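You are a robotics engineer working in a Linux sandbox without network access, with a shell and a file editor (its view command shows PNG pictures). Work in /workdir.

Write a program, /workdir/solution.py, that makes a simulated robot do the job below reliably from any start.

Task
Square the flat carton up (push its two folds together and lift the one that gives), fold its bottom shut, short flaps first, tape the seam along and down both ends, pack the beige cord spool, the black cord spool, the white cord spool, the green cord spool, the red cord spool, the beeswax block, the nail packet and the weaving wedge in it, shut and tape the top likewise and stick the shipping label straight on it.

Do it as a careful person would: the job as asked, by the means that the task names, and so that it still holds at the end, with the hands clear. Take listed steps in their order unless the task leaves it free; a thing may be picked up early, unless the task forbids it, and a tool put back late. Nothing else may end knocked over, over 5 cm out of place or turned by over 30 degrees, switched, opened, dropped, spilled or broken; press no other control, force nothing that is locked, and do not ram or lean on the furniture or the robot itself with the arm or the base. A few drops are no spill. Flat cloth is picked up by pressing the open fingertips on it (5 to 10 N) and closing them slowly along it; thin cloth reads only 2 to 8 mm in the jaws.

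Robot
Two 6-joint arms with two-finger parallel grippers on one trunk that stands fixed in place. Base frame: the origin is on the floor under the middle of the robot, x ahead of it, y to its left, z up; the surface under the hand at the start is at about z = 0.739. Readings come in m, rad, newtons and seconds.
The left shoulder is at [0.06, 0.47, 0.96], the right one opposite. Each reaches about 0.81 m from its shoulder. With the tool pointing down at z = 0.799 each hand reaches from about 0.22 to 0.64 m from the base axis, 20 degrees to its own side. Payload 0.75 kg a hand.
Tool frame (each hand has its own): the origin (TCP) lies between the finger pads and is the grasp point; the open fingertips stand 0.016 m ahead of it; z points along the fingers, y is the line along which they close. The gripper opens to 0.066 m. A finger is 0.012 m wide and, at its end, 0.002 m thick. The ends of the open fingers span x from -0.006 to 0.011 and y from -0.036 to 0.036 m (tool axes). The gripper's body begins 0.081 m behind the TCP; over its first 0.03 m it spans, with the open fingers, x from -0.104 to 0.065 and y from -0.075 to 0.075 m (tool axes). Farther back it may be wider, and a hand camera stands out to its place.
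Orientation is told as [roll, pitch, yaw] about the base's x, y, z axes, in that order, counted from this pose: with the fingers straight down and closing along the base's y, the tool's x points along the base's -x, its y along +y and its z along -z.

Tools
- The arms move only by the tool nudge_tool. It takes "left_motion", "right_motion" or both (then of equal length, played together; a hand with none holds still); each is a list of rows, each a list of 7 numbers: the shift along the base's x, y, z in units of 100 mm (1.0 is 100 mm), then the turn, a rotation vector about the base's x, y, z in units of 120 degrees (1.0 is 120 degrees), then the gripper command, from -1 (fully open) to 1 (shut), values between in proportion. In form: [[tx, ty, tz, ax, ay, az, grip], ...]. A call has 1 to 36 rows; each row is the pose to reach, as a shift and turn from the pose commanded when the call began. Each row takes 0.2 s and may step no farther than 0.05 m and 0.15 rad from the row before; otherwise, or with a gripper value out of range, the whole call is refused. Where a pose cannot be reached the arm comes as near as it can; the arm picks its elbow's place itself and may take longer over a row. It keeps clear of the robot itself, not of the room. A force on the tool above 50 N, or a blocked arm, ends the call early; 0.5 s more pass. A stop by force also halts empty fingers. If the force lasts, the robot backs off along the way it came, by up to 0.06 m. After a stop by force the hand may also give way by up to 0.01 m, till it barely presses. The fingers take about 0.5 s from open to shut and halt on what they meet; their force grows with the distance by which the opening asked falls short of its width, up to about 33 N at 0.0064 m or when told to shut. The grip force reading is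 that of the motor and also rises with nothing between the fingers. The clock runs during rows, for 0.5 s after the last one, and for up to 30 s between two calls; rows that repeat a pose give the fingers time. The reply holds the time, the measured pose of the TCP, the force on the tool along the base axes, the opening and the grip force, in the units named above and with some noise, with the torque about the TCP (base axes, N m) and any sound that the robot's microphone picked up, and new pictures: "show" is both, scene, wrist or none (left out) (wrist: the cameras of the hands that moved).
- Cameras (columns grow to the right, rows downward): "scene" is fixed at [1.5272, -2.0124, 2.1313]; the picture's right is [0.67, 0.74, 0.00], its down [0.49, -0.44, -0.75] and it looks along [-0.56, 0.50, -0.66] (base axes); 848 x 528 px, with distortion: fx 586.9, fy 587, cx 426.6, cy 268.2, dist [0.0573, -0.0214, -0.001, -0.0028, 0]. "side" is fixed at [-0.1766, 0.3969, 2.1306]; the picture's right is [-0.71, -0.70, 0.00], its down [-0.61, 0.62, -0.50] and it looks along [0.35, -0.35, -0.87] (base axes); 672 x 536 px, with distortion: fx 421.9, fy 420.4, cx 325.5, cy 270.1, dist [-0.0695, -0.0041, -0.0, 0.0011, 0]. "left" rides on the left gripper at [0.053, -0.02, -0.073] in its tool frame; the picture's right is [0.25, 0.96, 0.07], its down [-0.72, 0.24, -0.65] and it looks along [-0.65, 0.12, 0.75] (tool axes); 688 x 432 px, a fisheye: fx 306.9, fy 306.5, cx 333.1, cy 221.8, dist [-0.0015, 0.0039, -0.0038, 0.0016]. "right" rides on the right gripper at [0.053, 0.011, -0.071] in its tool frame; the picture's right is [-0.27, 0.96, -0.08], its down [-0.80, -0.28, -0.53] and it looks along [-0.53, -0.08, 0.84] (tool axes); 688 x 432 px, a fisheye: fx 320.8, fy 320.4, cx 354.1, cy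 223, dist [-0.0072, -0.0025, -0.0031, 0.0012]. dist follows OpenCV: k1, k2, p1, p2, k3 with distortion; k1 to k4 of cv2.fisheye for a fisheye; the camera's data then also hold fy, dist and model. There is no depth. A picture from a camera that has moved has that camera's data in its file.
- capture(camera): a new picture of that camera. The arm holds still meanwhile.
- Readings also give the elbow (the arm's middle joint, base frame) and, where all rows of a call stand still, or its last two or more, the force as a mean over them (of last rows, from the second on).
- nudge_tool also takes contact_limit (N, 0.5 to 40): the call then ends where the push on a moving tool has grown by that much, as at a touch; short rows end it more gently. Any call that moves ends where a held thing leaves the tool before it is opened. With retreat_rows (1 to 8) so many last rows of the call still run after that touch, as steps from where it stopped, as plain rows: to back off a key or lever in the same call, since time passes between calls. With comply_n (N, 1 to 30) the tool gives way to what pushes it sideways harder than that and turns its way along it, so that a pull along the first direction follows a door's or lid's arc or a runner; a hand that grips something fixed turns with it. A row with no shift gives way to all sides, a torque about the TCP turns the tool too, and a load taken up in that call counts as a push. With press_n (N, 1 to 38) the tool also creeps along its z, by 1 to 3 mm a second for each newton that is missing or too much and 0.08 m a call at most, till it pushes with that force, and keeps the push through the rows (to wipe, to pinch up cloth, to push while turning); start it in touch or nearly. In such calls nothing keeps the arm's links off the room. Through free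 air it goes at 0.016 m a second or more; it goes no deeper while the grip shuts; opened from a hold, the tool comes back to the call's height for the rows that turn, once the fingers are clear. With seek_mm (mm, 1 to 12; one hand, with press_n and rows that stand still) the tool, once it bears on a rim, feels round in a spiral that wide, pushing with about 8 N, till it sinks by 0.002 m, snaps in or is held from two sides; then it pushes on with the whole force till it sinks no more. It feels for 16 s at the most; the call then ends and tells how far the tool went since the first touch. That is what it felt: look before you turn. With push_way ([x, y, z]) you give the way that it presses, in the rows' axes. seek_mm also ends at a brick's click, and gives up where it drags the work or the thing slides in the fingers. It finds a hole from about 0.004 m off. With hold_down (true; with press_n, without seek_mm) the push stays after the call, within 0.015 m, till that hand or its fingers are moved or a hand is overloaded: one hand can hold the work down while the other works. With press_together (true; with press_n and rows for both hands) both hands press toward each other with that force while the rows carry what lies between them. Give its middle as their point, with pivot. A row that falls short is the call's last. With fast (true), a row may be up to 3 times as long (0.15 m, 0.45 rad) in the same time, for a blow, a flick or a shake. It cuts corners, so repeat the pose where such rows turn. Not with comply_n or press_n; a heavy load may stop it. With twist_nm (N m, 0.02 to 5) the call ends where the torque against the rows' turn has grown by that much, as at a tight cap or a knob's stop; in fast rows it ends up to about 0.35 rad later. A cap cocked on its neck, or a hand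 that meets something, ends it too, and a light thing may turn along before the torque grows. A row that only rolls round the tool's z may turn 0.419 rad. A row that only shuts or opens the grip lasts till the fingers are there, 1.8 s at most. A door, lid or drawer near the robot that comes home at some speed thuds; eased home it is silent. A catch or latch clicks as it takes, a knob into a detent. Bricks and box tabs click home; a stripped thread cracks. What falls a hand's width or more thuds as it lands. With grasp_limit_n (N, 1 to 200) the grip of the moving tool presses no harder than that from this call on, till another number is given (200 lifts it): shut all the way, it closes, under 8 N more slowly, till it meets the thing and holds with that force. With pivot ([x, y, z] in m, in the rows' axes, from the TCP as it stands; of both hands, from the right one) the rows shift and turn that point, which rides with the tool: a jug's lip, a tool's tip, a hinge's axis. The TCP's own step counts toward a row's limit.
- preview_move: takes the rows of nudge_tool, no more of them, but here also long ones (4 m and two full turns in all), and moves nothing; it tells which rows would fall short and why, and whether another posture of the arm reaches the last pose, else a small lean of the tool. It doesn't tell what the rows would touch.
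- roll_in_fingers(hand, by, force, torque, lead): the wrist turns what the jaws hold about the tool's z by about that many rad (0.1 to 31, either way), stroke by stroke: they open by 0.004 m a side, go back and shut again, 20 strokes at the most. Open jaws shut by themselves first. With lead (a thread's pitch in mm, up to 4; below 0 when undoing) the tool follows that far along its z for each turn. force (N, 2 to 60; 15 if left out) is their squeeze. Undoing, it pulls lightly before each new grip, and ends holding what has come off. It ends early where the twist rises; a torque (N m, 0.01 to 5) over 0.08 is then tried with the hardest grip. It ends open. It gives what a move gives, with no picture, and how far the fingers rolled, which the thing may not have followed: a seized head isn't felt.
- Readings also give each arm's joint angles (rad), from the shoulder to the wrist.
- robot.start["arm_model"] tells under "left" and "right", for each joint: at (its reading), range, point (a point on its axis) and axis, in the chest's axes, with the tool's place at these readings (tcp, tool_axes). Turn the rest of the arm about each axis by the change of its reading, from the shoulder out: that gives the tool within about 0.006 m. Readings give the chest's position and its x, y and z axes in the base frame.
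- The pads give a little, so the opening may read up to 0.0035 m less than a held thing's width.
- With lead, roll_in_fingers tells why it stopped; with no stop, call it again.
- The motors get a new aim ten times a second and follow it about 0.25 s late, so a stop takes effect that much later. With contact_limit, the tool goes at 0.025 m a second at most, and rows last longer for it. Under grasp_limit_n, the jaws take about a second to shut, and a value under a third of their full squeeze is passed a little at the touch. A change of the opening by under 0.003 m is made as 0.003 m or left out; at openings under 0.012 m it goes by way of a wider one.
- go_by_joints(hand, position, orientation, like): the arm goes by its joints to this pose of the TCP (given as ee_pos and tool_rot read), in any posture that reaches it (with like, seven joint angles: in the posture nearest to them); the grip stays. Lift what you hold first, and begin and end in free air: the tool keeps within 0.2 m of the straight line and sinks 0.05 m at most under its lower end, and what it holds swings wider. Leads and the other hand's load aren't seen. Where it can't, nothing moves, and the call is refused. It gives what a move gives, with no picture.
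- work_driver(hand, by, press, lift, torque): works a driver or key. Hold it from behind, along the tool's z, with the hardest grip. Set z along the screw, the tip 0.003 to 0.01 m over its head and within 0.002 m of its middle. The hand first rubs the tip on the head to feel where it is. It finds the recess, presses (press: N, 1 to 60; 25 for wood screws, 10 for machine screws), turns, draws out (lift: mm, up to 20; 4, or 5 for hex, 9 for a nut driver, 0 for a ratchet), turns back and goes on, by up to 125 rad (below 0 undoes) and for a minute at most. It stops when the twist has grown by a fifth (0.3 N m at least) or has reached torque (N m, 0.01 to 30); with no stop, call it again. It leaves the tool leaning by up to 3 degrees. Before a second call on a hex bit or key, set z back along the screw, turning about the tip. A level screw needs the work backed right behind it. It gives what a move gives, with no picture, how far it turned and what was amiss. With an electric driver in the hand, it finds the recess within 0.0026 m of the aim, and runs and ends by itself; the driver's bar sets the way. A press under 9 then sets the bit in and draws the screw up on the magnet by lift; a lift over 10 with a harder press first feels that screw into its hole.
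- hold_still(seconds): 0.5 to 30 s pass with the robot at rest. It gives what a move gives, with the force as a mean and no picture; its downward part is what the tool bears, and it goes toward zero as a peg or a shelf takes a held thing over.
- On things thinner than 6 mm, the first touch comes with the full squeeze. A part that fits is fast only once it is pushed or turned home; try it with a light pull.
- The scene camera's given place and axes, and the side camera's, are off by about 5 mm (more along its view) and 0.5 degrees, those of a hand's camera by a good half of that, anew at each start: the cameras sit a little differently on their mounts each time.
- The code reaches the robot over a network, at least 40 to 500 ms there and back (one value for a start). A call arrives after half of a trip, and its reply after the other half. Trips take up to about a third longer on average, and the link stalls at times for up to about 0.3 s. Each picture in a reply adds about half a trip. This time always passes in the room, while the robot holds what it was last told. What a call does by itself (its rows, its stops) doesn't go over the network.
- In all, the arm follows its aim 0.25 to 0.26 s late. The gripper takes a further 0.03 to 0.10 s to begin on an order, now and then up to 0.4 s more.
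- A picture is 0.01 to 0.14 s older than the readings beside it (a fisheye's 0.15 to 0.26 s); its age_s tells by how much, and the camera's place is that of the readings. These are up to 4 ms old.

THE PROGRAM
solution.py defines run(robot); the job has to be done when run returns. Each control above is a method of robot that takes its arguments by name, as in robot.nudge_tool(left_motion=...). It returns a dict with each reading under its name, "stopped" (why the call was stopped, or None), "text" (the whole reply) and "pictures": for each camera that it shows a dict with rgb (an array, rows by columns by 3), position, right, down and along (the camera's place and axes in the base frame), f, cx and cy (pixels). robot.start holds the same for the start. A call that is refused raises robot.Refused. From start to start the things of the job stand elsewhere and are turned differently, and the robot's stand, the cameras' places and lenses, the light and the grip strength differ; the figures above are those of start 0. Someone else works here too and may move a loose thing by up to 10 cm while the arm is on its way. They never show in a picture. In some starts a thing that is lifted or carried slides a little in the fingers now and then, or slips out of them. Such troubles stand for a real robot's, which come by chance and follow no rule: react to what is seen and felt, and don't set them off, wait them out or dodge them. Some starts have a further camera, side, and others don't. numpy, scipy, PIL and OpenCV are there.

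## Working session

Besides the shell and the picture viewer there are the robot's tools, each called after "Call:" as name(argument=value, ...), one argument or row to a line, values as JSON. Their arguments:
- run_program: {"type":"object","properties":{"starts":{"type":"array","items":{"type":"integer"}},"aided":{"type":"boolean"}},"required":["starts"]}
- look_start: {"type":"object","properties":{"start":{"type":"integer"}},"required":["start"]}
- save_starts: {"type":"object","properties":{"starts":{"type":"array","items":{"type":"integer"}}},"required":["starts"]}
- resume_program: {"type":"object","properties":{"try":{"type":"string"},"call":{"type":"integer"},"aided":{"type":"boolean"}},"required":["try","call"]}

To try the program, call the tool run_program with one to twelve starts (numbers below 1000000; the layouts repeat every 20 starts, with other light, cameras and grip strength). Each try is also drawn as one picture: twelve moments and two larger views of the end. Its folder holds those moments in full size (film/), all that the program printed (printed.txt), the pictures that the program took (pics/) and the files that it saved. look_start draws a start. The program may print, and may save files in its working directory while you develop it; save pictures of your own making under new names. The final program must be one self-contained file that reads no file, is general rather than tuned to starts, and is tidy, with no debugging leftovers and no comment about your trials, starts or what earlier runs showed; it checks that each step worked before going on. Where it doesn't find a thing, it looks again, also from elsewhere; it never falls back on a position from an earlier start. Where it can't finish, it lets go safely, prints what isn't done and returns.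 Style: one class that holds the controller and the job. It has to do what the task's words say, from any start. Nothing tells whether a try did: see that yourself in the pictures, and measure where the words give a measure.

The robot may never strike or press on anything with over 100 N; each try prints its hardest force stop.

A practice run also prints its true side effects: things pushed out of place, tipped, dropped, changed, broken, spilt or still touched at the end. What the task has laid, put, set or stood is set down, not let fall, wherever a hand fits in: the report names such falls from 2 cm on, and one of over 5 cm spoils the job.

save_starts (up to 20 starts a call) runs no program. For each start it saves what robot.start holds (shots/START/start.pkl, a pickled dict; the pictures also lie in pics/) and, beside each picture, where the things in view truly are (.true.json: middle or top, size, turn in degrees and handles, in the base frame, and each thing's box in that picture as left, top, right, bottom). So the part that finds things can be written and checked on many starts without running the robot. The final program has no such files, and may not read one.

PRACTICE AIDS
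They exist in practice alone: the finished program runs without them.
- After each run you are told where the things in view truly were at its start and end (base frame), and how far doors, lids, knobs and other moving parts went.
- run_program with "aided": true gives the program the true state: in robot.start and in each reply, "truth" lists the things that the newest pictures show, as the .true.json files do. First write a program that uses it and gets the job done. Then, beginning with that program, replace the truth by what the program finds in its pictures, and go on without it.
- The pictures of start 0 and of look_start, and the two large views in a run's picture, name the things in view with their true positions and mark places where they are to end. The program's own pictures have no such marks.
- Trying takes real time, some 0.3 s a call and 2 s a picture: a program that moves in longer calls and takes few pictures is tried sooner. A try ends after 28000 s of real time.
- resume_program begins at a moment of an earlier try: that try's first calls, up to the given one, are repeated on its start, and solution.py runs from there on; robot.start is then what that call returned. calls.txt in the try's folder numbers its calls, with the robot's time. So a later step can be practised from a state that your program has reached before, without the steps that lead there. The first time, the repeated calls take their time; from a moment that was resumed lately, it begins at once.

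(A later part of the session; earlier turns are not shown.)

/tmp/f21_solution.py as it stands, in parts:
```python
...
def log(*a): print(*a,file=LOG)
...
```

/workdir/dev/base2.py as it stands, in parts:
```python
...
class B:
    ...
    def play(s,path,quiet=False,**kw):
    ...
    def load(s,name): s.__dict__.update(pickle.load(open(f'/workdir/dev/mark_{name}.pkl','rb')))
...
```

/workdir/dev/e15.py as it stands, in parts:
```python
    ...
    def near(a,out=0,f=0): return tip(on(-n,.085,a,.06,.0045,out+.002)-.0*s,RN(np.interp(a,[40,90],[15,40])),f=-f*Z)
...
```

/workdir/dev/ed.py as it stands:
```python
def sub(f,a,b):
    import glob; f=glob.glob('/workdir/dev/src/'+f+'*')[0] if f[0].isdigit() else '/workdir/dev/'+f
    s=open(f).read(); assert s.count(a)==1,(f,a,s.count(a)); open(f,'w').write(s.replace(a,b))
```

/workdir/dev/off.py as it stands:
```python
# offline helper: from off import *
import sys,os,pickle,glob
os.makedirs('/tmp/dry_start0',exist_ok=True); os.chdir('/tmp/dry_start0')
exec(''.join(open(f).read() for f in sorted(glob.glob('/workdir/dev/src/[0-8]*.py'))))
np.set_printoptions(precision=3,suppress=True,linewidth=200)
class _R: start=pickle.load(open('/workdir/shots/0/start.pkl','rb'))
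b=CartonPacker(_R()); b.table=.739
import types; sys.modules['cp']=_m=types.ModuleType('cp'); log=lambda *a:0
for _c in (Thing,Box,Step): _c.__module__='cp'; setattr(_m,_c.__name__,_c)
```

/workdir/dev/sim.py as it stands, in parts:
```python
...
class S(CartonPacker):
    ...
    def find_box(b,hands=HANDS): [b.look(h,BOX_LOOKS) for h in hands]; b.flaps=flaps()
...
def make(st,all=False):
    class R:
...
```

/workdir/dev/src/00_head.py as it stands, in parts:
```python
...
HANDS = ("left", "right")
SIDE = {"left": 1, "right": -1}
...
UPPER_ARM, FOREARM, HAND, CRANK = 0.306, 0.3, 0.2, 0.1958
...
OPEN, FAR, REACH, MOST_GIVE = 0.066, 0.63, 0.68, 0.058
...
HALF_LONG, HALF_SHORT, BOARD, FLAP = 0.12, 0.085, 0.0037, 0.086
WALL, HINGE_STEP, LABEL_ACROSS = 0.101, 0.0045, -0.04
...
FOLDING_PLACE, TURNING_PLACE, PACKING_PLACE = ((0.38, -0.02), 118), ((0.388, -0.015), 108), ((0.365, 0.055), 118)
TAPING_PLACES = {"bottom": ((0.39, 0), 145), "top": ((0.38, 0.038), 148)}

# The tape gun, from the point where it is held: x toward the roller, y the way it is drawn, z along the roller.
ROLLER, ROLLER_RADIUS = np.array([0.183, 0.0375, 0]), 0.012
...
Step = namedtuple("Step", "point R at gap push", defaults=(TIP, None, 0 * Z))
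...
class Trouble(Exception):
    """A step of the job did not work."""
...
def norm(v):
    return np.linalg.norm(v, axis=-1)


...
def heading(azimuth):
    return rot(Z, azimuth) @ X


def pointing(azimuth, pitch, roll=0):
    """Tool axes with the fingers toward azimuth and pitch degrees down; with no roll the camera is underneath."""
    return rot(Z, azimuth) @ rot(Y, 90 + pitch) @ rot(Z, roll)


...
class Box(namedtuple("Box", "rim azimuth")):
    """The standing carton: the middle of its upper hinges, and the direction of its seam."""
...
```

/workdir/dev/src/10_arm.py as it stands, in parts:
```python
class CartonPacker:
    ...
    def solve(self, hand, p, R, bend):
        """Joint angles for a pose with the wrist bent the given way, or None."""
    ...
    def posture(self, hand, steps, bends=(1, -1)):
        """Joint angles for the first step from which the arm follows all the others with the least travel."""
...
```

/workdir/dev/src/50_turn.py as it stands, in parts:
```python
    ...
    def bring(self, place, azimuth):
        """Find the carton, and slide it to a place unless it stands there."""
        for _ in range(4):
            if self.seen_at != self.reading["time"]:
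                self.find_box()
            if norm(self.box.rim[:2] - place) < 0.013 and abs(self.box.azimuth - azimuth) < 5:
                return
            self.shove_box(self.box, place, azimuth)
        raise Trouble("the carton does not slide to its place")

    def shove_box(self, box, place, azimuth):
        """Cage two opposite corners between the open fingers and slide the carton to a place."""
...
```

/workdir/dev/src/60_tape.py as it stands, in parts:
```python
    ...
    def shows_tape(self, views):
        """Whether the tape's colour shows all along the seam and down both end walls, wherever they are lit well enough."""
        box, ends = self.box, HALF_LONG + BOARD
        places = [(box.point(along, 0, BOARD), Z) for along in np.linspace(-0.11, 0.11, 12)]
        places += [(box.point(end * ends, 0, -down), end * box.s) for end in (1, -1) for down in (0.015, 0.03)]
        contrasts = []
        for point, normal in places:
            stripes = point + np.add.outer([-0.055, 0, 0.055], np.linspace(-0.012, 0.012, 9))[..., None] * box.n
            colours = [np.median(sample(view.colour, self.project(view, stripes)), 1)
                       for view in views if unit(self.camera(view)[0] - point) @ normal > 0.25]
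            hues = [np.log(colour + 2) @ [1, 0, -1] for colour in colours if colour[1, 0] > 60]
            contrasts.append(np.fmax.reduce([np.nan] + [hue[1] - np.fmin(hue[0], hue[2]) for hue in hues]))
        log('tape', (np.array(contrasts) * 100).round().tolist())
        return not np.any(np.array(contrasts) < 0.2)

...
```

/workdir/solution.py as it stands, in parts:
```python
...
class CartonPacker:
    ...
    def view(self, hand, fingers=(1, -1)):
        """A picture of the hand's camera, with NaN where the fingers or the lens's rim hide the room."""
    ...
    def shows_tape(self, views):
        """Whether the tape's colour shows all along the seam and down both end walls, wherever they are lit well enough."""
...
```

```bash
cd /workdir && cat dev/fuzz.py; cat dev/fz.sh; cat dev/final.py; head -5 runs/109_start141/calls.txt; ls runs/109_start141; ls shots | tr '\n' ' '; ls shots/3
```

```text
# fuzz.py n : kinematic feasibility of all steps under random offsets and places
import sys,traceback; sys.path.insert(0,'/workdir/dev')
from sim import *
import sim
S.command=CartonPacker.command
def swing(b,h,q,pace=1): b.play({h:[(q,b.gap[h],0*Z,b.at[h])]})
S.swing=swing
def find_box(b,hands=HANDS):
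    [b.look(h,BOX_LOOKS) for h in hands]; k=1 if b.fresh else .35; b.fresh=False
    b.box=Box(b.box.rim+k*np.r_[rng.uniform(-.015,.015,2),0],b.box.azimuth+k*rng.uniform(-7,7)); b.seen_at=b.reading['time']; b.flaps=flaps()
S.find_box=find_box; S.jit=1
def sits(b): b.gun=np.r_[rng.uniform(-.003,.008),0,rng.uniform(-.003,.01),rng.normal(0,.03),rng.uniform(-.16,.03),rng.normal(0,.03)]; return True
S.gun_sits_well=sits
verbose()
from collections import Counter; C=Counter()
for k in range(*map(int,sys.argv[1:])):
    rng=np.random.default_rng(k); st=[0,1,2,3,4,6,7,8,11,12][k%10]; b=make(st)
    b.offset={h:rng.normal(0,[.015,.008,.008,.05,.05,.05]) for h in HANDS}; b.joints=lambda h:b.aim[h]
    b.tools=[t._replace(foot=t.foot+np.r_[rng.normal(0,.008,2),0],azimuth=t.azimuth+rng.normal(0,3)) for t in b.tools]
    for name,step in b.steps()[1:]:
        b.fresh=True; b.next_flaps={'fold':np.array([86,46]*2),'tape':90,'stic':90}.get(name[:4],0)
        try: step()
        except Trouble as e:
            f=[f for f in traceback.extract_tb(e.__traceback__) if f.name not in('move','line','nearest','both','ready','ready_both','posture','roll')][-1]
            C[name[:12],f.name,f.lineno,str(e)[:32]]+=1; print(k,b.aim['right'][3:].round(1),end=' '); b.gun=np.zeros(6)
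            if not b.box: break
print(); src=''.join(open(f).read() for f in sorted(glob.glob('/workdir/dev/src/[0-8]*.py'))).split('\n')
for k,v in C.most_common(): print(v,*k,'::',src[k[2]-1].strip()[:90])
python3 /workdir/dev/fuzz.py ${1:-0} ${2:-20} > /tmp/fz.txt 2>&1; head -2 /tmp/fz.txt | cut -c1-300; grep -E '::|Error' /tmp/fz.txt | cut -c1-200
# builds the self-contained solution.py from dev/src
import re,glob,ast
s=''.join(open(f).read().rstrip('\n')+'\n\n' for f in sorted(glob.glob('/workdir/dev/src/[0-8]*.py')))
s=s.replace('class CartonPacker:\n\n','class CartonPacker:\n')
s=re.sub(r'\n\n\n(    \S)',r'\n\n\1',s)
s=s.replace('log(self.grip("right", 0, hold=5, grasp_limit_n=200))','self.grip("right", 0, hold=5, grasp_limit_n=200)').replace('; self.view("right")\n','\n')
s=s.replace('  self.dbg(); ','  ')
s=re.sub(r'; (log\(|log\.__dict__|self\.(dbg|troll|inbox|tlabel)\().*','',s)
s=re.sub(r'\n +log\(.*','',s)
s=s.replace('self.note(trouble)','print(f"Trouble: {trouble}")')
s+='\ndef run(robot):\n    CartonPacker(robot).work()\n'
assert not re.search(r'(?<![\w.])log\(|dbg|troll|inbox|tlabel|\.note',s),[l for l in s.split('\n') if re.search(r'(?<![\w.])log\(|dbg|troll|inbox|tlabel|\.note',l)]
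tree=ast.parse(s); names=[n.id for n in ast.walk(tree) if isinstance(n,ast.Name)]+[n.attr for n in ast.walk(tree) if isinstance(n,ast.Attribute)]
defs=[n.name for n in ast.walk(tree) if isinstance(n,(ast.FunctionDef,ast.alias))]
print('unused',[d for d in defs if d not in names and d not in('run','__init__','numpy')],[n for n in set(names) if n.isupper() and names.count(n)==1 and not hasattr(__import__('cv2'),n)],'lines',s.count('\n'),'longest',max(map(len,s.split('\n'))),'semicolons',len(re.findall(r'^[^"#\n]*;',s,re.M)))
open('/workdir/solution.py','w').write(s)
1 0.8 s go_by_joints
2 1.6 s go_by_joints
3 3.1 s nudge_tool
4 3.9 s go_by_joints
5 6.2 s nudge_tool
calls.txt
film.png
log.txt
printed.txt
solution.py
state.pkl
0 1 10 11 12 121 13 131 14 141 15 16 17 18 19 2 3 4 5 6 7 8 9 pics
start.pkl
```

```bash
cd /workdir && cat dev/src/40_flaps.py dev/src/75_label.py
```

```text
    # ------------------------------------------------------------------ folding the flaps

    def fold(self):
        self.bring(*FOLDING_PLACE)
        if self.flaps.max() < 30 and (self.failures or not self.bottom_is_up()):
            self.spread_long_flaps()
        self.fold_long_flaps(self.fold_short_flaps() if self.flaps.max() < 30 else None)
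        self.find_box()
        if self.flaps.min() < 38:
            raise Trouble("the flaps do not stay folded")

    def spread_long_flaps(self):
        """Ease the long flaps outward, as one that leans in a little bars the way of the short ones."""
        box, wide = self.box, HALF_SHORT + 0.008
        steps = [Step(box.point(0.02, across, FLAP + up), rot(box.n, -20) @ tool_axes(-Z, -box.s), gap=0)
                 for across, up in ((0, 0.06), (0, -0.018), (wide, -0.018), (-wide, -0.018), (0, -0.018), (0, 0.06))]
        self.ready("left", steps)
        for step in steps[1:]:
            self.move(left=step, speed=0.06)
        self.find_box()

    def fold_short_flaps(self):
        """Fold both short flaps together and hold them under the left hand; gives that hand's way out."""
        def plug(point):
            return Step(point, rot(s, 8) @ rot(n, -20) @ tool_axes(-Z, -s), fingertip(-1), OPEN)

        def backstop(point):
            return Step(point, rot(n, 33) @ tool_axes(-Z, s), fingertip(1), OPEN)

        def sweep(hand_at, side, angles, radii, force):
            return [hand_at(box.on_flap(side, angle, np.interp(angle, angles, radii)))
                    ._replace(push=-np.interp(angle, [0, 20, 70, 100], [0, force, force, 0]) * rot(np.cross(side, Z), angle) @ side)
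                    for angle in range(0, 101, 10)]

        box, s, n = self.box, self.box.s, self.box.n
        left = [plug(box.on_flap(s, 0, 0.15, 0.044)), plug(box.on_flap(s, 0, 0.058, 0.024)),
                *sweep(plug, s, [50, 100], [0.058, 0.07], 2), plug(box.point(0.016, 0.005, -0.032))]
        right = [backstop(box.on_flap(-s, 0, 0.125, 0.045)), backstop(box.on_flap(-s, 0, 0.06, 0.024)),
                 *sweep(backstop, -s, [30, 90], [0.06, 0.052], 3)]
        leave = [plug(box.point(*place))._replace(gap=0.05) for place in ((0.018, 0.008, -0.005), (0.028, 0.012, 0.055), (0.07, 0.03, 0.125))]
        away = [backstop(box.point(-0.1, 0, 0.025)), backstop(box.point(-0.14, 0, 0.13))]
        self.ready("left", left + leave)
        self.ready("right", right + away)
        self.move(left=left[1], right=right[1], speed=0.1)
        self.move(left=left[2:7], right=right[2:7], speed=0.04); self.dbg()
        self.move(left=left[7:], right=right[7:], speed=0.04); self.dbg()
        self.move(right=away, speed=0.1)
        self.find_box(["right"])
        if norm(self.box.rim - box.rim) > 0.025:
            self.move(left=leave, speed=0.06)
            raise Trouble("the carton slid away from under the hands")
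        return leave

    def fold_long_flaps(self, leave):
        """Press the long flaps down by their edges, one after the other, for long enough to crease them."""
        def near(angle, force=0.0, up=0.0, back=0.0):
            R = pointing(box.azimuth - 55, np.interp(angle, [0, 45, 90], [8, 20, 32]))
            return Step(box.on_flap(-box.n, angle, FLAP) - 0.075 * box.s + up * Z, R, np.array([0.0125, 0, back - 0.007]), 0, -force * Z)

        def far(angle, force=0.0, up=0.0):
            R = pointing(box.azimuth - 120, np.interp(angle, [0, 45, 90], [28, 24, 32]))
            return Step(box.on_flap(box.n, angle, FLAP) + 0.035 * box.s + up * Z, R, np.array([0.0135, 0, -0.01]), 0,
                        -force * (Z + 0.3 * (angle < 45) * box.n))

        def begin(edge, start, end):
            return [edge(start, up=0.04), edge(start, up=0.008)] + [edge(angle, 4) for angle in np.linspace(start, end, 6)]

        box, starts = self.box, np.where(self.flaps > 12, np.minimum(self.flaps, 50), 0)
        first = begin(near, starts[0], 42)
        rest = [near(angle, 4) for angle in (50, 60, 70, 80, 86)] + [near(86, 8)]
        release = [near(angle) for angle in (80, 65, 55)] + [near(55, 0, 0.01, 0.04), near(55, 0, 0.06, 0.08)]
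        self.ready("right", first + rest + release)
        self.move(right=first[1:], speed=0.025); self.dbg()
        if leave:
            self.move(left=leave, speed=0.06); self.dbg()
        if self.miss("right")[2] > 0.011:
            raise Trouble("the long flap does not fold over the short ones")
        self.move(right=rest, speed=0.04); self.dbg()
        self.robot.hold_still(seconds=5)

        first = begin(far, starts[1], 50)
        rest = [far(angle, 5) for angle in (60, 70, 80, 86)]
        back = [far(angle) for angle in (80, 70, 60, 52)] + [far(48, up=0.06)]
        self.ready("left", first + rest + back)
        self.move(left=first[1:], speed=0.04); self.dbg()
        self.move(right=release, speed=0.04); self.dbg()
        self.move(left=rest, speed=0.04); self.dbg()
        self.robot.hold_still(seconds=10); self.dbg()
        self.move(left=back, speed=0.04); self.dbg()


    # ------------------------------------------------------------------ labelling

    def flat_label(self, x):
        corners = np.array([[1, 1, 0], [-1, 1, 0], [-1, -1, 0], [1, -1, 0]]) * LOOKS["label"][:3] / 2
        return outlines([corners @ rot(Z, x[3]).T + x[:3]], 48)

    def take_label(self, then):
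        """Pinch the end of the label that stands out over the feeder, as flatly as the hand's room allows, and peel it off."""
        views = self.look("right", TOOL_LOOKS[1:])
        self.tools = self.find_tools(views)
        guess = [*self.tools[0].foot + LOOKS["label"].height * Z, self.tools[0].azimuth]
        place, match = self.fit(views, whiteness, self.flat_label, guess, [0.01, 0.01, 0.003, 10], 15); log('label', place, place - guess, match)
        if match < 0.4:
            raise Trouble("the label is not to be seen on its feeder")

        def pinch(pitch, back, up, gap=0.0):
            return Step(place[:3] - (0.041 + back) * heading(place[3]) + up * Z, pointing(place[3], pitch, 90), gap=gap)

        def room(pitch):
            return min(0.008, *(clearance(hand_points(pinch(pitch, back, 0, 0.026)), self.tools[1::2]) for back in (0, 0.035)))

        pitch = max(range(22, 39, 4), key=room); log('pitch', pitch, room(pitch))
        take = [pinch(pitch, back, up, 0.026) for back, up in ((0.05, 0.08), (0.035, 0.002), (0, 0))]
        peel = [pinch(pitch, back, up) for back, up in ((0.01, 0.005), (0.04, 0.05), (0.04, 0.15))]
        self.ready("right", take + peel + then)
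        self.move(right=take[1])
        self.move(right=take[2], speed=0.03)
        log(self.grip("right", 0, hold=5, grasp_limit_n=200))
        self.move(right=peel[:2], speed=0.03); self.tlabel()
        self.move(right=[peel[2], then[0]], speed=0.1)

    def label_is_on(self):
        views = [view for hand in HANDS for view in self.look(hand, BOX_LOOKS[:1])]
        guess = [*self.box.point(0, LABEL_ACROSS, BOARD), self.box.azimuth]
        found, match = self.fit(views, whiteness, self.flat_label, guess, [0.02, 0.02, 0.003, 10], 25); log('on', found - guess, match); self.tlabel(); self.dbg()
        return match > 0.5

    def label(self):
        def lay(along, up, gap=0.0):
            return Step(self.box.point(along, LABEL_ACROSS, BOARD + up), pointing(self.box.azimuth, 30, 90), gap=gap)

        def press(along, up, force=0.0):
            return Step(self.box.point(along, LABEL_ACROSS, BOARD + up), pointing(self.box.azimuth + 180, 65), gap=0.04, push=-force * Z)

        def dab(*places):
            for along in places:
                self.move(left=[press(along, 0.012), press(along, 0, 6), press(along, 0, 6), press(along, 0.012)])

        self.bring(*TURNING_PLACE)
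        if self.failures and self.label_is_on():
            return
        down = [lay(-0.045, 0.11), lay(-0.041, 0.04), lay(-0.041, 0.008)]
        self.take_label(down)
        self.move(right=down[1], speed=0.03)
        self.move(right=down[2], speed=0.02)
        self.ready("left", [press(0.04, 0.08), press(0, 0)])
        dab(0.04, 0.015)
        self.move(left=[press(-0.005, 0.012), press(-0.005, 0, 8)])
        self.move(right=[lay(-0.041, 0.01, 0.012), lay(-0.08, 0.01, 0.012)], speed=0.02)
        self.move(right=lay(-0.16, 0.08, 0.012), speed=0.1)
        dab(-0.005, -0.028, -0.048)
        self.move(left=press(0, 0.1), speed=0.1)
        if not self.label_is_on():
            raise Trouble("the label is not on the carton")
```

```bash
cd /workdir && cat dev/ed.py && python3 - <<'E'
import sys; sys.path.insert(0,'dev')
from ed import sub
sub('50','''        """Find the carton, and slide it to a place unless it stands there."""
        for _ in range(4):
            if self.seen_at != self.reading["time"]:
                self.find_box()
            if norm(self.box.rim[:2] - place) < 0.013 and abs(self.box.azimuth - azimuth) < 5:
                return
            self.shove_box(self.box, place, azimuth)
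''','''        """Slide the carton to a place unless it stands there; if a shove falls short, the next aims beyond and need not come as near."""
        beyond = np.zeros(3)
        for shoves, leeway in enumerate((1, 1, 1.2, 1.5, 2)):
            if self.seen_at != self.reading["time"]:
                self.find_box()
            short = np.r_[place - self.box.rim[:2], azimuth - self.box.azimuth]
            if norm(short[:2]) < 0.013 * leeway and abs(short[2]) < 5 * leeway:
                return
            if shoves:
                beyond = np.clip(beyond + 0.7 * short, -MOST_BEYOND, MOST_BEYOND)
            self.shove_box(self.box, place + beyond[:2], azimuth + beyond[2])
''')
sub('00','''"top": ((0.38, 0.038), 148)}
''','''"top": ((0.38, 0.038), 148)}
MOST_BEYOND = np.array([0.012, 0.012, 3])
''')
sub('60','''        """Whether the tape's colour shows all along the seam and down both end walls, wherever they are lit well enough."""
        box, ends''','''        """Whether the tape's colour or gloss shows all along the seam and down both end walls, wherever they are lit well enough."""
        def contrast(colours):
            red, _, blue = np.log(colours + 2).T
            hue, gloss = red - blue, red[1] - np.fmax(*red[::2])
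            return hue[1] - np.fmin(*hue[::2]) + 4 * max(gloss, 0)

        box, ends''')
sub('60','''            hues = [np.log(colour + 2) @ [1, 0, -1] for colour in colours if colour[1, 0] > 60]
            contrasts.append(np.fmax.reduce([np.nan] + [hue[1] - np.fmin(hue[0], hue[2]) for hue in hues]))
''','''            contrasts.append(np.fmax.reduce([np.nan] + [contrast(colour) for colour in colours if colour[1, 0] > 60]))
''')
E
cat > dev/fuzz2.py <<'E'
import sys,traceback; sys.path.insert(0,'/workdir/dev')
from sim import *
import sim
from itertools import product
S.command=CartonPacker.command
def swing(b,h,q,pace=1): b.play({h:[(q,b.gap[h],0*Z,b.at[h])]})
S.swing=swing
from collections import Counter; C=Counter(); N=0
for k in range(6):
    rng=np.random.default_rng(k); b=make([0,1,2,3,4,6][k])
    b.offset={h:rng.normal(0,[.015,.008,.008,.05,.05,.05]) for h in HANDS}; b.joints=lambda h:b.aim[h]
    for name,(place,az),hs in (('fold',FOLDING_PLACE,(0,1)),('turn',TURNING_PLACE,(0,1)),('pack',PACKING_PLACE,(0,)),('tb',TAPING_PLACES['bottom'],(1,)),('tt',TAPING_PLACES['top'],(0,))):
        for up in hs:
            for sg in product((1,-1),repeat=3):
                e=MOST_BEYOND*sg; z=b.table+WALL+(FLAP if up else BOARD)
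                b.box=Box(np.array([*(place-e[:2]),z]),az-e[2]); N+=1
                try: b.shove_box(b.box,place+e[:2],az+e[2])
                except Trouble as t: C[name,up,sg,str(t)[:30]]+=1
print(N,C)
E
time python3 dev/fuzz2.py 2>&1 | tail -5 | cut -c1-1500
```

```text
def sub(f,a,b):
    import glob; f=glob.glob('/workdir/dev/src/'+f+'*')[0] if f[0].isdigit() else '/workdir/dev/'+f
    s=open(f).read(); assert s.count(a)==1,(f,a,s.count(a)); open(f,'w').write(s.replace(a,b))
336 Counter({('turn', 1, (1, -1, -1), 'the left arm has no posture fo'): 6, ('turn', 1, (-1, 1, 1), 'the left arm has no posture fo'): 6, ('turn', 1, (-1, -1, 1), 'the left arm has no posture fo'): 2, ('turn', 1, (1, -1, 1), 'the right arm has no posture f'): 1, ('turn', 1, (-1, 1, -1), 'the right arm has no posture f'): 1})
real	0m19.408s
user	0m19.371s
sys	0m0.064s
```

```bash
cd /workdir && cat dev/src/70_pack.py
```

```text
    # ------------------------------------------------------------------ packing

    def grasp_steps(self, good, lean):
        """The way to a good that leaves the hand most room, with the jaws level and leaning about as they will in the carton."""
        def wrist_roll(step):
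            q = self.solve("left", step.point - step.R @ PAD, step.R, 1)
            return abs(q[5]) if q is not None and q[1] < 1.13 and q[2] > 0.6 and q[4] > (0.15 if far else 0.3) else np.inf

        others, far = [x for x in self.obstacles()[2:] if x is not good], self.stretch(good.foot) > FAR
        turns, skews = (range(0, 360, 15), [0]) if good.kind in ROUND else ((0, 180), range(-30, 31, 10) if far else [0])
        cants, tilts = (range(-16, 17, 4), range(-52, 33, 4)) if far else (range(-32, 33, 4), range(-32, 33, 8))
        end = max((side * heading(good.azimuth) for side in (1, -1)), key=lambda way: way @ (self.shoulder["left"] - good.foot))
        foot, choices = good.foot + (self.stretch(good.foot) > REACH) * (LOOKS[good.kind].length / 2 - 0.026) * end, []
        for turn, skew, cant, tilt in product(turns, skews, cants, tilts):
            R = rot(Z, good.azimuth + turn + skew) @ rot(X, cant) @ rot(Y, tilt) @ DOWN
            gap = min(GRASPS[good.kind].gap + abs(skew) / 3000, OPEN)
            height = max(GRASPS[good.kind].height, 0.004 - hand_points(Step(0 * Z, R, PAD, gap))[:, 2].min())
            steps = [Step(foot + (height + up) * Z, R, PAD, gap) for up in (0.1, 0.045, 0)]
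            if all(wrist_roll(step) < 2.8 for step in steps):
                room = min(clearance(hand_points(steps[-1]), others), 0.012)
                choices.append((room - 0.0007 * abs(cant) - 0.0003 * (abs(tilt - 0.8 * lean) + abs(skew)) - 0.001 * wrist_roll(steps[0]), steps)); log.__dict__[id(steps)] = skew, cant, tilt, height * 1000
        return max(choices, key=lambda choice: choice[0])[1] if choices else None

    def straddle(self, good, step):
        """Lower the open jaws round a good little by little; where a fingertip lands on it, the hand moves over to that side."""
        touch = max(good.foot[2] + LOOKS[good.kind].height - step.point[2], 0) + 0.005
        for _ in range(4):
            self.move(left=step._replace(point=step.point + 0.045 * Z))
            for share in (1, 0.8, 0.6, 0.35):
                self.move(left=step._replace(point=step.point + share * touch * Z))
                if self.reading["left_wrist_force"][2] > 10:
                    break
            else:
                return self.move(left=step)
            side = step.R[:, 1] * [1, 1, 0]; log('LANDED', share, self.reading["left_wrist_force"], np.cross(side, Z) @ self.reading["left_ft_torque"])
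            step = step._replace(point=step.point + 0.005 * np.sign(np.cross(side, Z) @ self.reading["left_ft_torque"]) * side)
        raise Trouble(f"the jaws do not fit round the {good.kind}")

    def seize(self, name, grasp):
        """Shut the jaws on a good; gives its width."""
        good = self.goods[name]; log('grasp', log.__dict__[id(grasp)])
        self.ready("left", grasp, [1])
        self.move(left=grasp[1], speed=0.1)
        seen, = self.spot([self.view("left")], good.kind, good.foot[:2, None] + [-0.02, 0.02]); log(name, good.foot, good.azimuth, round(good.match, 2), seen.foot - good.foot, round(seen.match, 2), self.T.get(name, {}).get('centre'), self.T.get(name, {}).get('yaw'))
        if seen.match < 0.4 or norm(seen.foot - good.foot) > 0.012:
            self.goods[name] = good._replace(match=0)
            if not self.failures:
                raise Trouble(f"the {name} is not where it was")
            seen = good
        self.straddle(good, grasp[2]._replace(point=grasp[2].point + 0.7 * (seen.foot - good.foot))); self.dbg()
        width = self.grip("left", 0, hold=6, grasp_limit_n=GRASPS[good.kind].squeeze); log('width', width)
        if not 0.7 < width / LOOKS[good.kind].width < 1.38:
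            raise Trouble(f"the fingers missed the {name}")
        return width

    def slide_good(self, name, way):
        """Slide the good in the jaws about this way, to where it has most room, and find it anew."""
        good = self.goods[name]
        others = [x for x in self.obstacles()[2:] if x is not good]
        way = max((rot(Z, turn) @ way for turn in (0, 25, -25, 50, -50)),
                  key=lambda way: min(clearance(good.foot + np.outer([0.6, 1], way), others), 0.055)); log('DRAW', way)
        self.move(left=self.here("left", way + 0.004 * Z))
        self.goods[name] = good._replace(foot=good.foot + way)
        self.grip("left", min(OPEN, self.reading["left_finger_gap"] + 0.02))
        self.move(left=self.here("left", 0.1 * Z), speed=0.1)
        self.find_goods(self.look("left", GOODS_LOOKS))

    def turn_good(self, good):
        """Push the farther end of a good away, so that the jaws can reach round its nearer one, and find it anew."""
        out = unit((good.foot - self.shoulder["left"]) * [1, 1, 0])
        along, across = (way * np.sign(way @ out) for way in rot(Z, good.azimuth).T[:2])
        length, width = LOOKS[good.kind][:2]
        end = good.foot + (length / 2 - 0.014) * along - width / 2 * across + 0.01 * Z
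        steps = [Step(end + deep * across - max(deep, 0) / 4 * along + up * Z, tool_axes(out - Z, np.cross(Z, out)), gap=0)
                 for deep, up in ((-0.02, 0.09), (-0.014, 0), (0.35 * length, 0), (0, 0.01), (-0.02, 0.09))]; log('TURN', good.foot, good.azimuth)
        self.ready("left", steps, [1])
        self.move(left=steps[1:], speed=0.04)
        self.find_goods(self.look("left", GOODS_LOOKS))

    def pick(self, name):
        """Lift a good, after bringing it to where the jaws reach it squarely; gives its width and how high up it is held."""
        for _ in range(5):
            good = self.goods[name]
            if good.match < 0.35:
                raise Trouble(f"the {name} is not to be seen")
            grasp, stretch = self.grasp_steps(good, SLOTS[name][3]), self.stretch(good.foot)
            if grasp:
                width = self.seize(name, grasp)
                if stretch < (0.56 if abs(grasp[2].R[2, 1]) > 0.1 else FAR):
                    break
                self.slide_good(name, max(0.08, stretch - 0.58) * unit((self.shoulder["left"] - good.foot) * [1, 1, 0]))
            elif good.kind not in ROUND and stretch > FAR:
                self.turn_good(good)
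        else:
            raise Trouble(f"the {name} is out of reach")
        self.held = name, [step._replace(gap=None) for step in (grasp[0], self.here("left"))]
        self.move(left=self.held[1][0], speed=0.08, hold=2)
        if self.reading["left_finger_gap"] < 0.7 * width:
            raise Trouble(f"the {name} did not come up")
        return width, grasp[2].point[2] - good.foot[2]

    def put_back(self):
        """Set the held good down where it was taken; one that slipped out over the carton is in it."""
        (name, way_down), self.held = self.held, None
        hand = self.here("left")
        if self.grip("left", 0) > 0.5 * LOOKS[kind_of(name)].width:
            self.move(left=self.here("left", -0.1 * hand.R[:, 2]))
            self.ready("left", way_down)
            self.move(left=way_down[1])
        elif np.all(np.abs((hand.point - self.box.rim) @ rot(Z, self.box.azimuth))[:2] < [HALF_LONG, HALF_SHORT]):
            self.packed.append(name)
            self.move(left=self.over_slot(name))

    def slot(self, name, height, share=1.0):
        """The hand over a good's place, leaning so that its body stays midway between the flaps."""
        box, (along, across, _, lean) = self.box, SLOTS[name]
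        R = rot(box.s, -590 * across * share / np.cos(np.radians(0.8 * lean))) @ rot(box.n, lean * share) @ tool_axes(-Z, box.n)
        return Step(box.point(along * share, across * share, height - box.rim[2]), R, PAD)

    def over_slot(self, name):
        return self.slot(name, self.box.rim[2] + FLAP + 0.06, 0.6)

    def pack(self, name):
        if name in self.packed:
            return
        if self.goods_in_doubt:
            self.bring(*PACKING_PLACE)
            self.find_goods(self.look("left", GOODS_LOOKS))
        self.park("right")
        look, (_, across, bearer, _) = LOOKS[kind_of(name)], SLOTS[name]
        width, height = self.pick(name)
        floor = self.table + BOARD + (LOOKS[kind_of(bearer)].height if bearer else 0) + HINGE_STEP
        above = self.over_slot(name)
        down = [self.slot(name, floor + height + 4 * abs(across) * look.width + up) for up in (0.1, 0.02, 0)]
        between = above._replace(point=self.box.point(0.17, 0.03, FLAP + 0.07))
        self.ready("left", [between, above] + down)
        self.move(left=[above, down[0]], speed=0.12)
        self.move(left=down[1], speed=0.06)
        try:
            self.move(left=down[2]._replace(push=-2 * Z), speed=0.03, hold=1); self.dbg()
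        except Trouble:  # a good that settles in the fingers as it lands ends the move
            self.hop("left", self.joints("left")); log('SETTLED')
        if self.reading["left_finger_gap"] < 0.5 * width:
            raise Trouble(f"the {name} slipped out of the fingers")
        self.held = None
        self.grip("left", min(OPEN, width + 0.012))
        self.packed.append(name)
        del self.goods[name]
        self.move(left=self.slot(name, down[2].point[2] + 0.028, 0.78)); self.dbg()
        self.move(left=above, speed=0.12); self.inbox()
        self.move(left=between, speed=0.12)
```

```bash
cd /workdir && cat > /tmp/q.py <<'E'
import sys,traceback; sys.path.insert(0,'/workdir/dev')
from sim import *
b=make(0); b.offset={h:np.zeros(6) for h in HANDS}
def corner(hand, box, out=0.0, up=0.0):
    sign, toward = SIDE[hand], box.azimuth - 55
    point = box.point(sign * (HALF_LONG - 0.0233), sign * (HALF_SHORT - 0.0153), up - 0.028)
    return Step(point + sign * out * heading(toward), pointing(toward + 90 + 90 * sign, 41 + 80 * up), gap=OPEN)
for d in ((0,0,0),(.012,-.012,-3),(.012,-.012,3),(.02,-.02,-5)):
  box=Box(np.array([.388+d[0],-.015+d[1],b.table+WALL+FLAP]),108+d[2]); print(d)
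  for h in HANDS:
    for o,u in ((.065,.13),(.06,0),(0,0),(.05,.13)):
        s=corner(h,box,o,u); p=s.point-s.R@s.at; q=b.solve(h,p,s.R,1)
        print('  ',h,o,u,'span %.3f'%norm(p-HAND*s.R[:,2]-b.shoulder[h]),None if q is None else q.round(2))
print(b.range['left'])
E
python3 /tmp/q.py
```

```text
(0, 0, 0)
   left 0.065 0.13 span 0.580 [ 0.42  0.66  0.79  0.68  1.81 -1.67]
   left 0.06 0 span 0.540 [ 0.37  0.76  1.14  0.81  1.55 -1.99]
   left 0 0 span 0.528 [ 0.49  0.71  1.22  0.85  1.45 -1.95]
   left 0.05 0.13 span 0.577 [ 0.45  0.64  0.82  0.68  1.78 -1.66]
   right 0.065 0.13 span 0.347 [ 0.82 -0.33  2.12  0.11  0.68 -0.17]
   right 0.06 0 span 0.244 [ 0.8  -0.1   2.51  2.49  0.15 -2.58]
   right 0 0 span 0.300 [ 0.83  0.07  2.3   2.39  0.11 -2.46]
   right 0.05 0.13 span 0.358 [ 0.82 -0.28  2.07  0.1   0.68 -0.16]
(0.012, -0.012, -3)
   left 0.065 0.13 span 0.609 None
   left 0.06 0 span 0.573 [ 0.39  0.9   0.86  0.81  1.67 -1.92]
   left 0 0 span 0.558 [ 0.5   0.83  1.    0.83  1.55 -1.9 ]
   left 0.05 0.13 span 0.605 None
   right 0.065 0.13 span 0.344 [ 0.81 -0.34  2.13  0.06  0.68 -0.09]
   right 0.06 0 span 0.240 [ 0.81 -0.11  2.52  2.75  0.13 -2.8 ]
   right 0 0 span 0.297 [ 0.82  0.06  2.31  2.69  0.09 -2.73]
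   right 0.05 0.13 span 0.355 [ 0.82 -0.29  2.08  0.06  0.67 -0.09]
(0.012, -0.012, 3)
   left 0.065 0.13 span 0.579 [ 0.43  0.66  0.79  0.68  1.77 -1.62]
   left 0.06 0 span 0.539 [ 0.38  0.75  1.15  0.83  1.51 -1.95]
   left 0 0 span 0.529 [ 0.5   0.72  1.21  0.87  1.41 -1.91]
   left 0.05 0.13 span 0.577 [ 0.46  0.64  0.82  0.68  1.74 -1.61]
   right 0.065 0.13 span 0.352 [ 0.69 -0.31  2.1   0.27  0.71 -0.44]
   right 0.06 0 span 0.250 [ 0.66 -0.08  2.49  1.94  0.26 -2.17]
   right 0 0 span 0.305 [ 0.72  0.08  2.28  1.87  0.2  -2.04]
   right 0.05 0.13 span 0.362 [ 0.7  -0.26  2.06  0.26  0.71 -0.42]
(0.02, -0.02, -5)
   left 0.065 0.13 span 0.629 None
   left 0.06 0 span 0.595 [ 0.4   1.05  0.58  0.82  1.78 -1.84]
   left 0 0 span 0.578 [ 0.5   0.93  0.8   0.83  1.63 -1.85]
   left 0.05 0.13 span 0.625 None
   right 0.065 0.13 span 0.343 [ 0.81 -0.35  2.13  0.03  0.68 -0.04]
   right 0.06 0 span 0.238 [ 0.81 -0.12  2.53  2.96  0.13 -2.98]
   right 0 0 span 0.295 [ 0.81  0.05  2.32  2.93  0.09 -2.94]
   right 0.05 0.13 span 0.354 [ 0.81 -0.3   2.09  0.03  0.67 -0.04]
[[-3.054  3.054]
 [-1.815  1.222]
 [ 0.035  3.107]
 [-3.054  3.054]
 [-1.833  2.199]
 [-3.054  3.054]]
```

```bash
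cd /workdir && cat >> dev/fuzz2.py <<'E'
C=Counter(); N=0
for k in range(12):
    rng=np.random.default_rng(k); b=make([0,1,2,3,4,6][k%6])
    b.offset={h:rng.normal(0,[.015,.008,.008,.05,.05,.05]) for h in HANDS}; b.joints=lambda h:b.aim[h]
    for name,(place,az),hs in (('fold',FOLDING_PLACE,(0,1)),('turn',TURNING_PLACE,(0,1)),('pack',PACKING_PLACE,(0,)),('tb',TAPING_PLACES['bottom'],(1,)),('tt',TAPING_PLACES['top'],(0,))):
        for up in hs:
            for _ in range(4):
                e=rng.uniform(-1,1,3)*[.035,.035,14]; z=b.table+WALL+(FLAP if up else BOARD)
                b.box=Box(np.array([*(place-e[:2]),z]),az-e[2]); N+=1
                try: b.shove_box(b.box,place,az)
                except Trouble as t: C[name,up,str(t)[:16]]+=1
print(N,C)
E
python3 dev/fuzz2.py 2>&1 | tail -1 | cut -c1-900
python3 - <<'E'
import sys; sys.path.insert(0,'dev')
from ed import sub
sub('50','''        def corner(hand, box, out=0.0, up=0.0):
''','''        def corner(hand, pitch, box, out=0.0, up=0.0):
''')
sub('50','''41 + 80 * up), gap=OPEN)
''','''pitch + 80 * up), gap=OPEN)

        def way(hand):
            for pitch, up in product((41, 34, 48), (0.13, 0.09, 0.05)):
                cage = partial(corner, hand, pitch)
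                steps = [cage(box, 0.065, up), cage(box, 0.06), *map(cage, boxes), cage(boxes[-1], 0.05), cage(boxes[-1], 0.05, up)]
                with suppress(Trouble):
                    self.posture(hand, steps)
                    return steps
            raise Trouble(f"the {hand} hand cannot reach the carton's corner")
''')
sub('50','''        ways = {h: [corner(h, box, 0.065, 0.13), corner(h, box, 0.06)] + [corner(h, b) for b in boxes]
                + [corner(h, boxes[-1], 0.05), corner(h, boxes[-1], 0.05, 0.13)] for h in HANDS}
''','''        ways = {hand: way(hand) for hand in HANDS}
''')
E
python3 dev/fuzz2.py 2>&1 | tail -2 | cut -c1-900
```

```text
336 Counter({('turn', 1, 'the left arm has'): 17, ('turn', 0, 'the left arm has'): 12, ('fold', 0, 'the left arm has'): 1})
336 Counter()
336 Counter({('turn', 0, 'the left hand ca'): 6, ('turn', 1, 'the left hand ca'): 6})
```

```bash
cd /workdir && sed -n 1,42p dev/src/50_turn.py && grep -n -A16 'def shows_tape' dev/src/60_tape.py && time sh dev/fz.sh 0 10
```

```text
    # ------------------------------------------------------------------ turning the carton

    def bring(self, place, azimuth):
        """Slide the carton to a place unless it stands there; if a shove falls short, the next aims beyond and need not come as near."""
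        beyond = np.zeros(3)
        for shoves, leeway in enumerate((1, 1, 1.2, 1.5, 2)):
            if self.seen_at != self.reading["time"]:
                self.find_box()
            short = np.r_[place - self.box.rim[:2], azimuth - self.box.azimuth]
            if norm(short[:2]) < 0.013 * leeway and abs(short[2]) < 5 * leeway:
                return
            if shoves:
                beyond = np.clip(beyond + 0.7 * short, -MOST_BEYOND, MOST_BEYOND)
            self.shove_box(self.box, place + beyond[:2], azimuth + beyond[2])
        raise Trouble("the carton does not slide to its place")

    def shove_box(self, box, place, azimuth):
        """Cage two opposite corners between the open fingers and slide the carton to a place."""
        def corner(hand, pitch, box, out=0.0, up=0.0):
            sign, toward = SIDE[hand], box.azimuth - 55
            point = box.point(sign * (HALF_LONG - 0.0233), sign * (HALF_SHORT - 0.0153), up - 0.028)
            return Step(point + sign * out * heading(toward), pointing(toward + 90 + 90 * sign, pitch + 80 * up), gap=OPEN)

        def way(hand):
            for pitch, up in product((41, 34, 48), (0.13, 0.09, 0.05)):
                cage = partial(corner, hand, pitch)
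                steps = [cage(box, 0.065, up), cage(box, 0.06), *map(cage, boxes), cage(boxes[-1], 0.05), cage(boxes[-1], 0.05, up)]
                with suppress(Trouble):
                    self.posture(hand, steps)
                    return steps
            raise Trouble(f"the {hand} hand cannot reach the carton's corner")

        goal = np.array([*place, box.rim[2]])
        boxes = [Box(box.rim + k * (goal - box.rim), box.azimuth + k * (azimuth - box.azimuth)) for k in np.linspace(0, 1, 7)]
        ways = {hand: way(hand) for hand in HANDS}
        for hand in HANDS:
            self.ready(hand, ways[hand])
        for part, speed in ((slice(1, 2), 0.15), (slice(2, -1), 0.05), (slice(-1, None), 0.15)):
            self.move(**{h: ways[h][part] for h in HANDS}, speed=speed)
        self.box = boxes[-1]

    def clamp(self, centre, azimuth, roll, force, out=0.0, right_pitch=36, right_roll=0):
177:    def shows_tape(self, views):
178-        """Whether the tape's colour or gloss shows all along the seam and down both end walls, wherever they are lit well enough."""
179-        def contrast(colours):
180-            red, _, blue = np.log(colours + 2).T
181-            hue, gloss = red - blue, red[1] - np.fmax(*red[::2])
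182-            return hue[1] - np.fmin(*hue[::2]) + 4 * max(gloss, 0)
183-
184-        box, ends = self.box, HALF_LONG + BOARD
185-        places = [(box.point(along, 0, BOARD), Z) for along in np.linspace(-0.11, 0.11, 12)]
186-        places += [(box.point(end * ends, 0, -down), end * box.s) for end in (1, -1) for down in (0.015, 0.03)]
187-        contrasts = []
188-        for point, normal in places:
189-            stripes = point + np.add.outer([-0.055, 0, 0.055], np.linspace(-0.012, 0.012, 9))[..., None] * box.n
190-            colours = [np.median(sample(view.colour, self.project(view, stripes)), 1)
191-                       for view in views if unit(self.camera(view)[0] - point) @ normal > 0.25]
192-            contrasts.append(np.fmax.reduce([np.nan] + [contrast(colour) for colour in colours if colour[1, 0] > 60]))
193-        log('tape', (np.array(contrasts) * 100).round().tolist())

real	1m36.215s
user	1m36.169s
sys	0m0.104s
```

```bash
cd /workdir && python3 dev/final.py && cp solution.py dev/final_v8.py && rm -rf dev/old/src_v8 && cp -r dev/src dev/old/src_v8 && diff dev/final_v7.py solution.py | grep -c '^[<>]' && python3 - <<'E'
import pickle, numpy as np, solution as S
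class R: start=pickle.load(open('shots/3/start.pkl','rb'))
b=S.CartonPacker(R()); b.robot.hold_still=lambda seconds:R.start; b.robot.capture=lambda camera:R.start
V=[b.view(h) for h in S.HANDS]; b.box=S.Box(np.array([.44,.1,.745]),90)
print('bare flat carton shows tape:',b.shows_tape(V))
E
```

```text
unused [] [] lines 1559 longest 150 semicolons 0
39
bare flat carton shows tape: False
```

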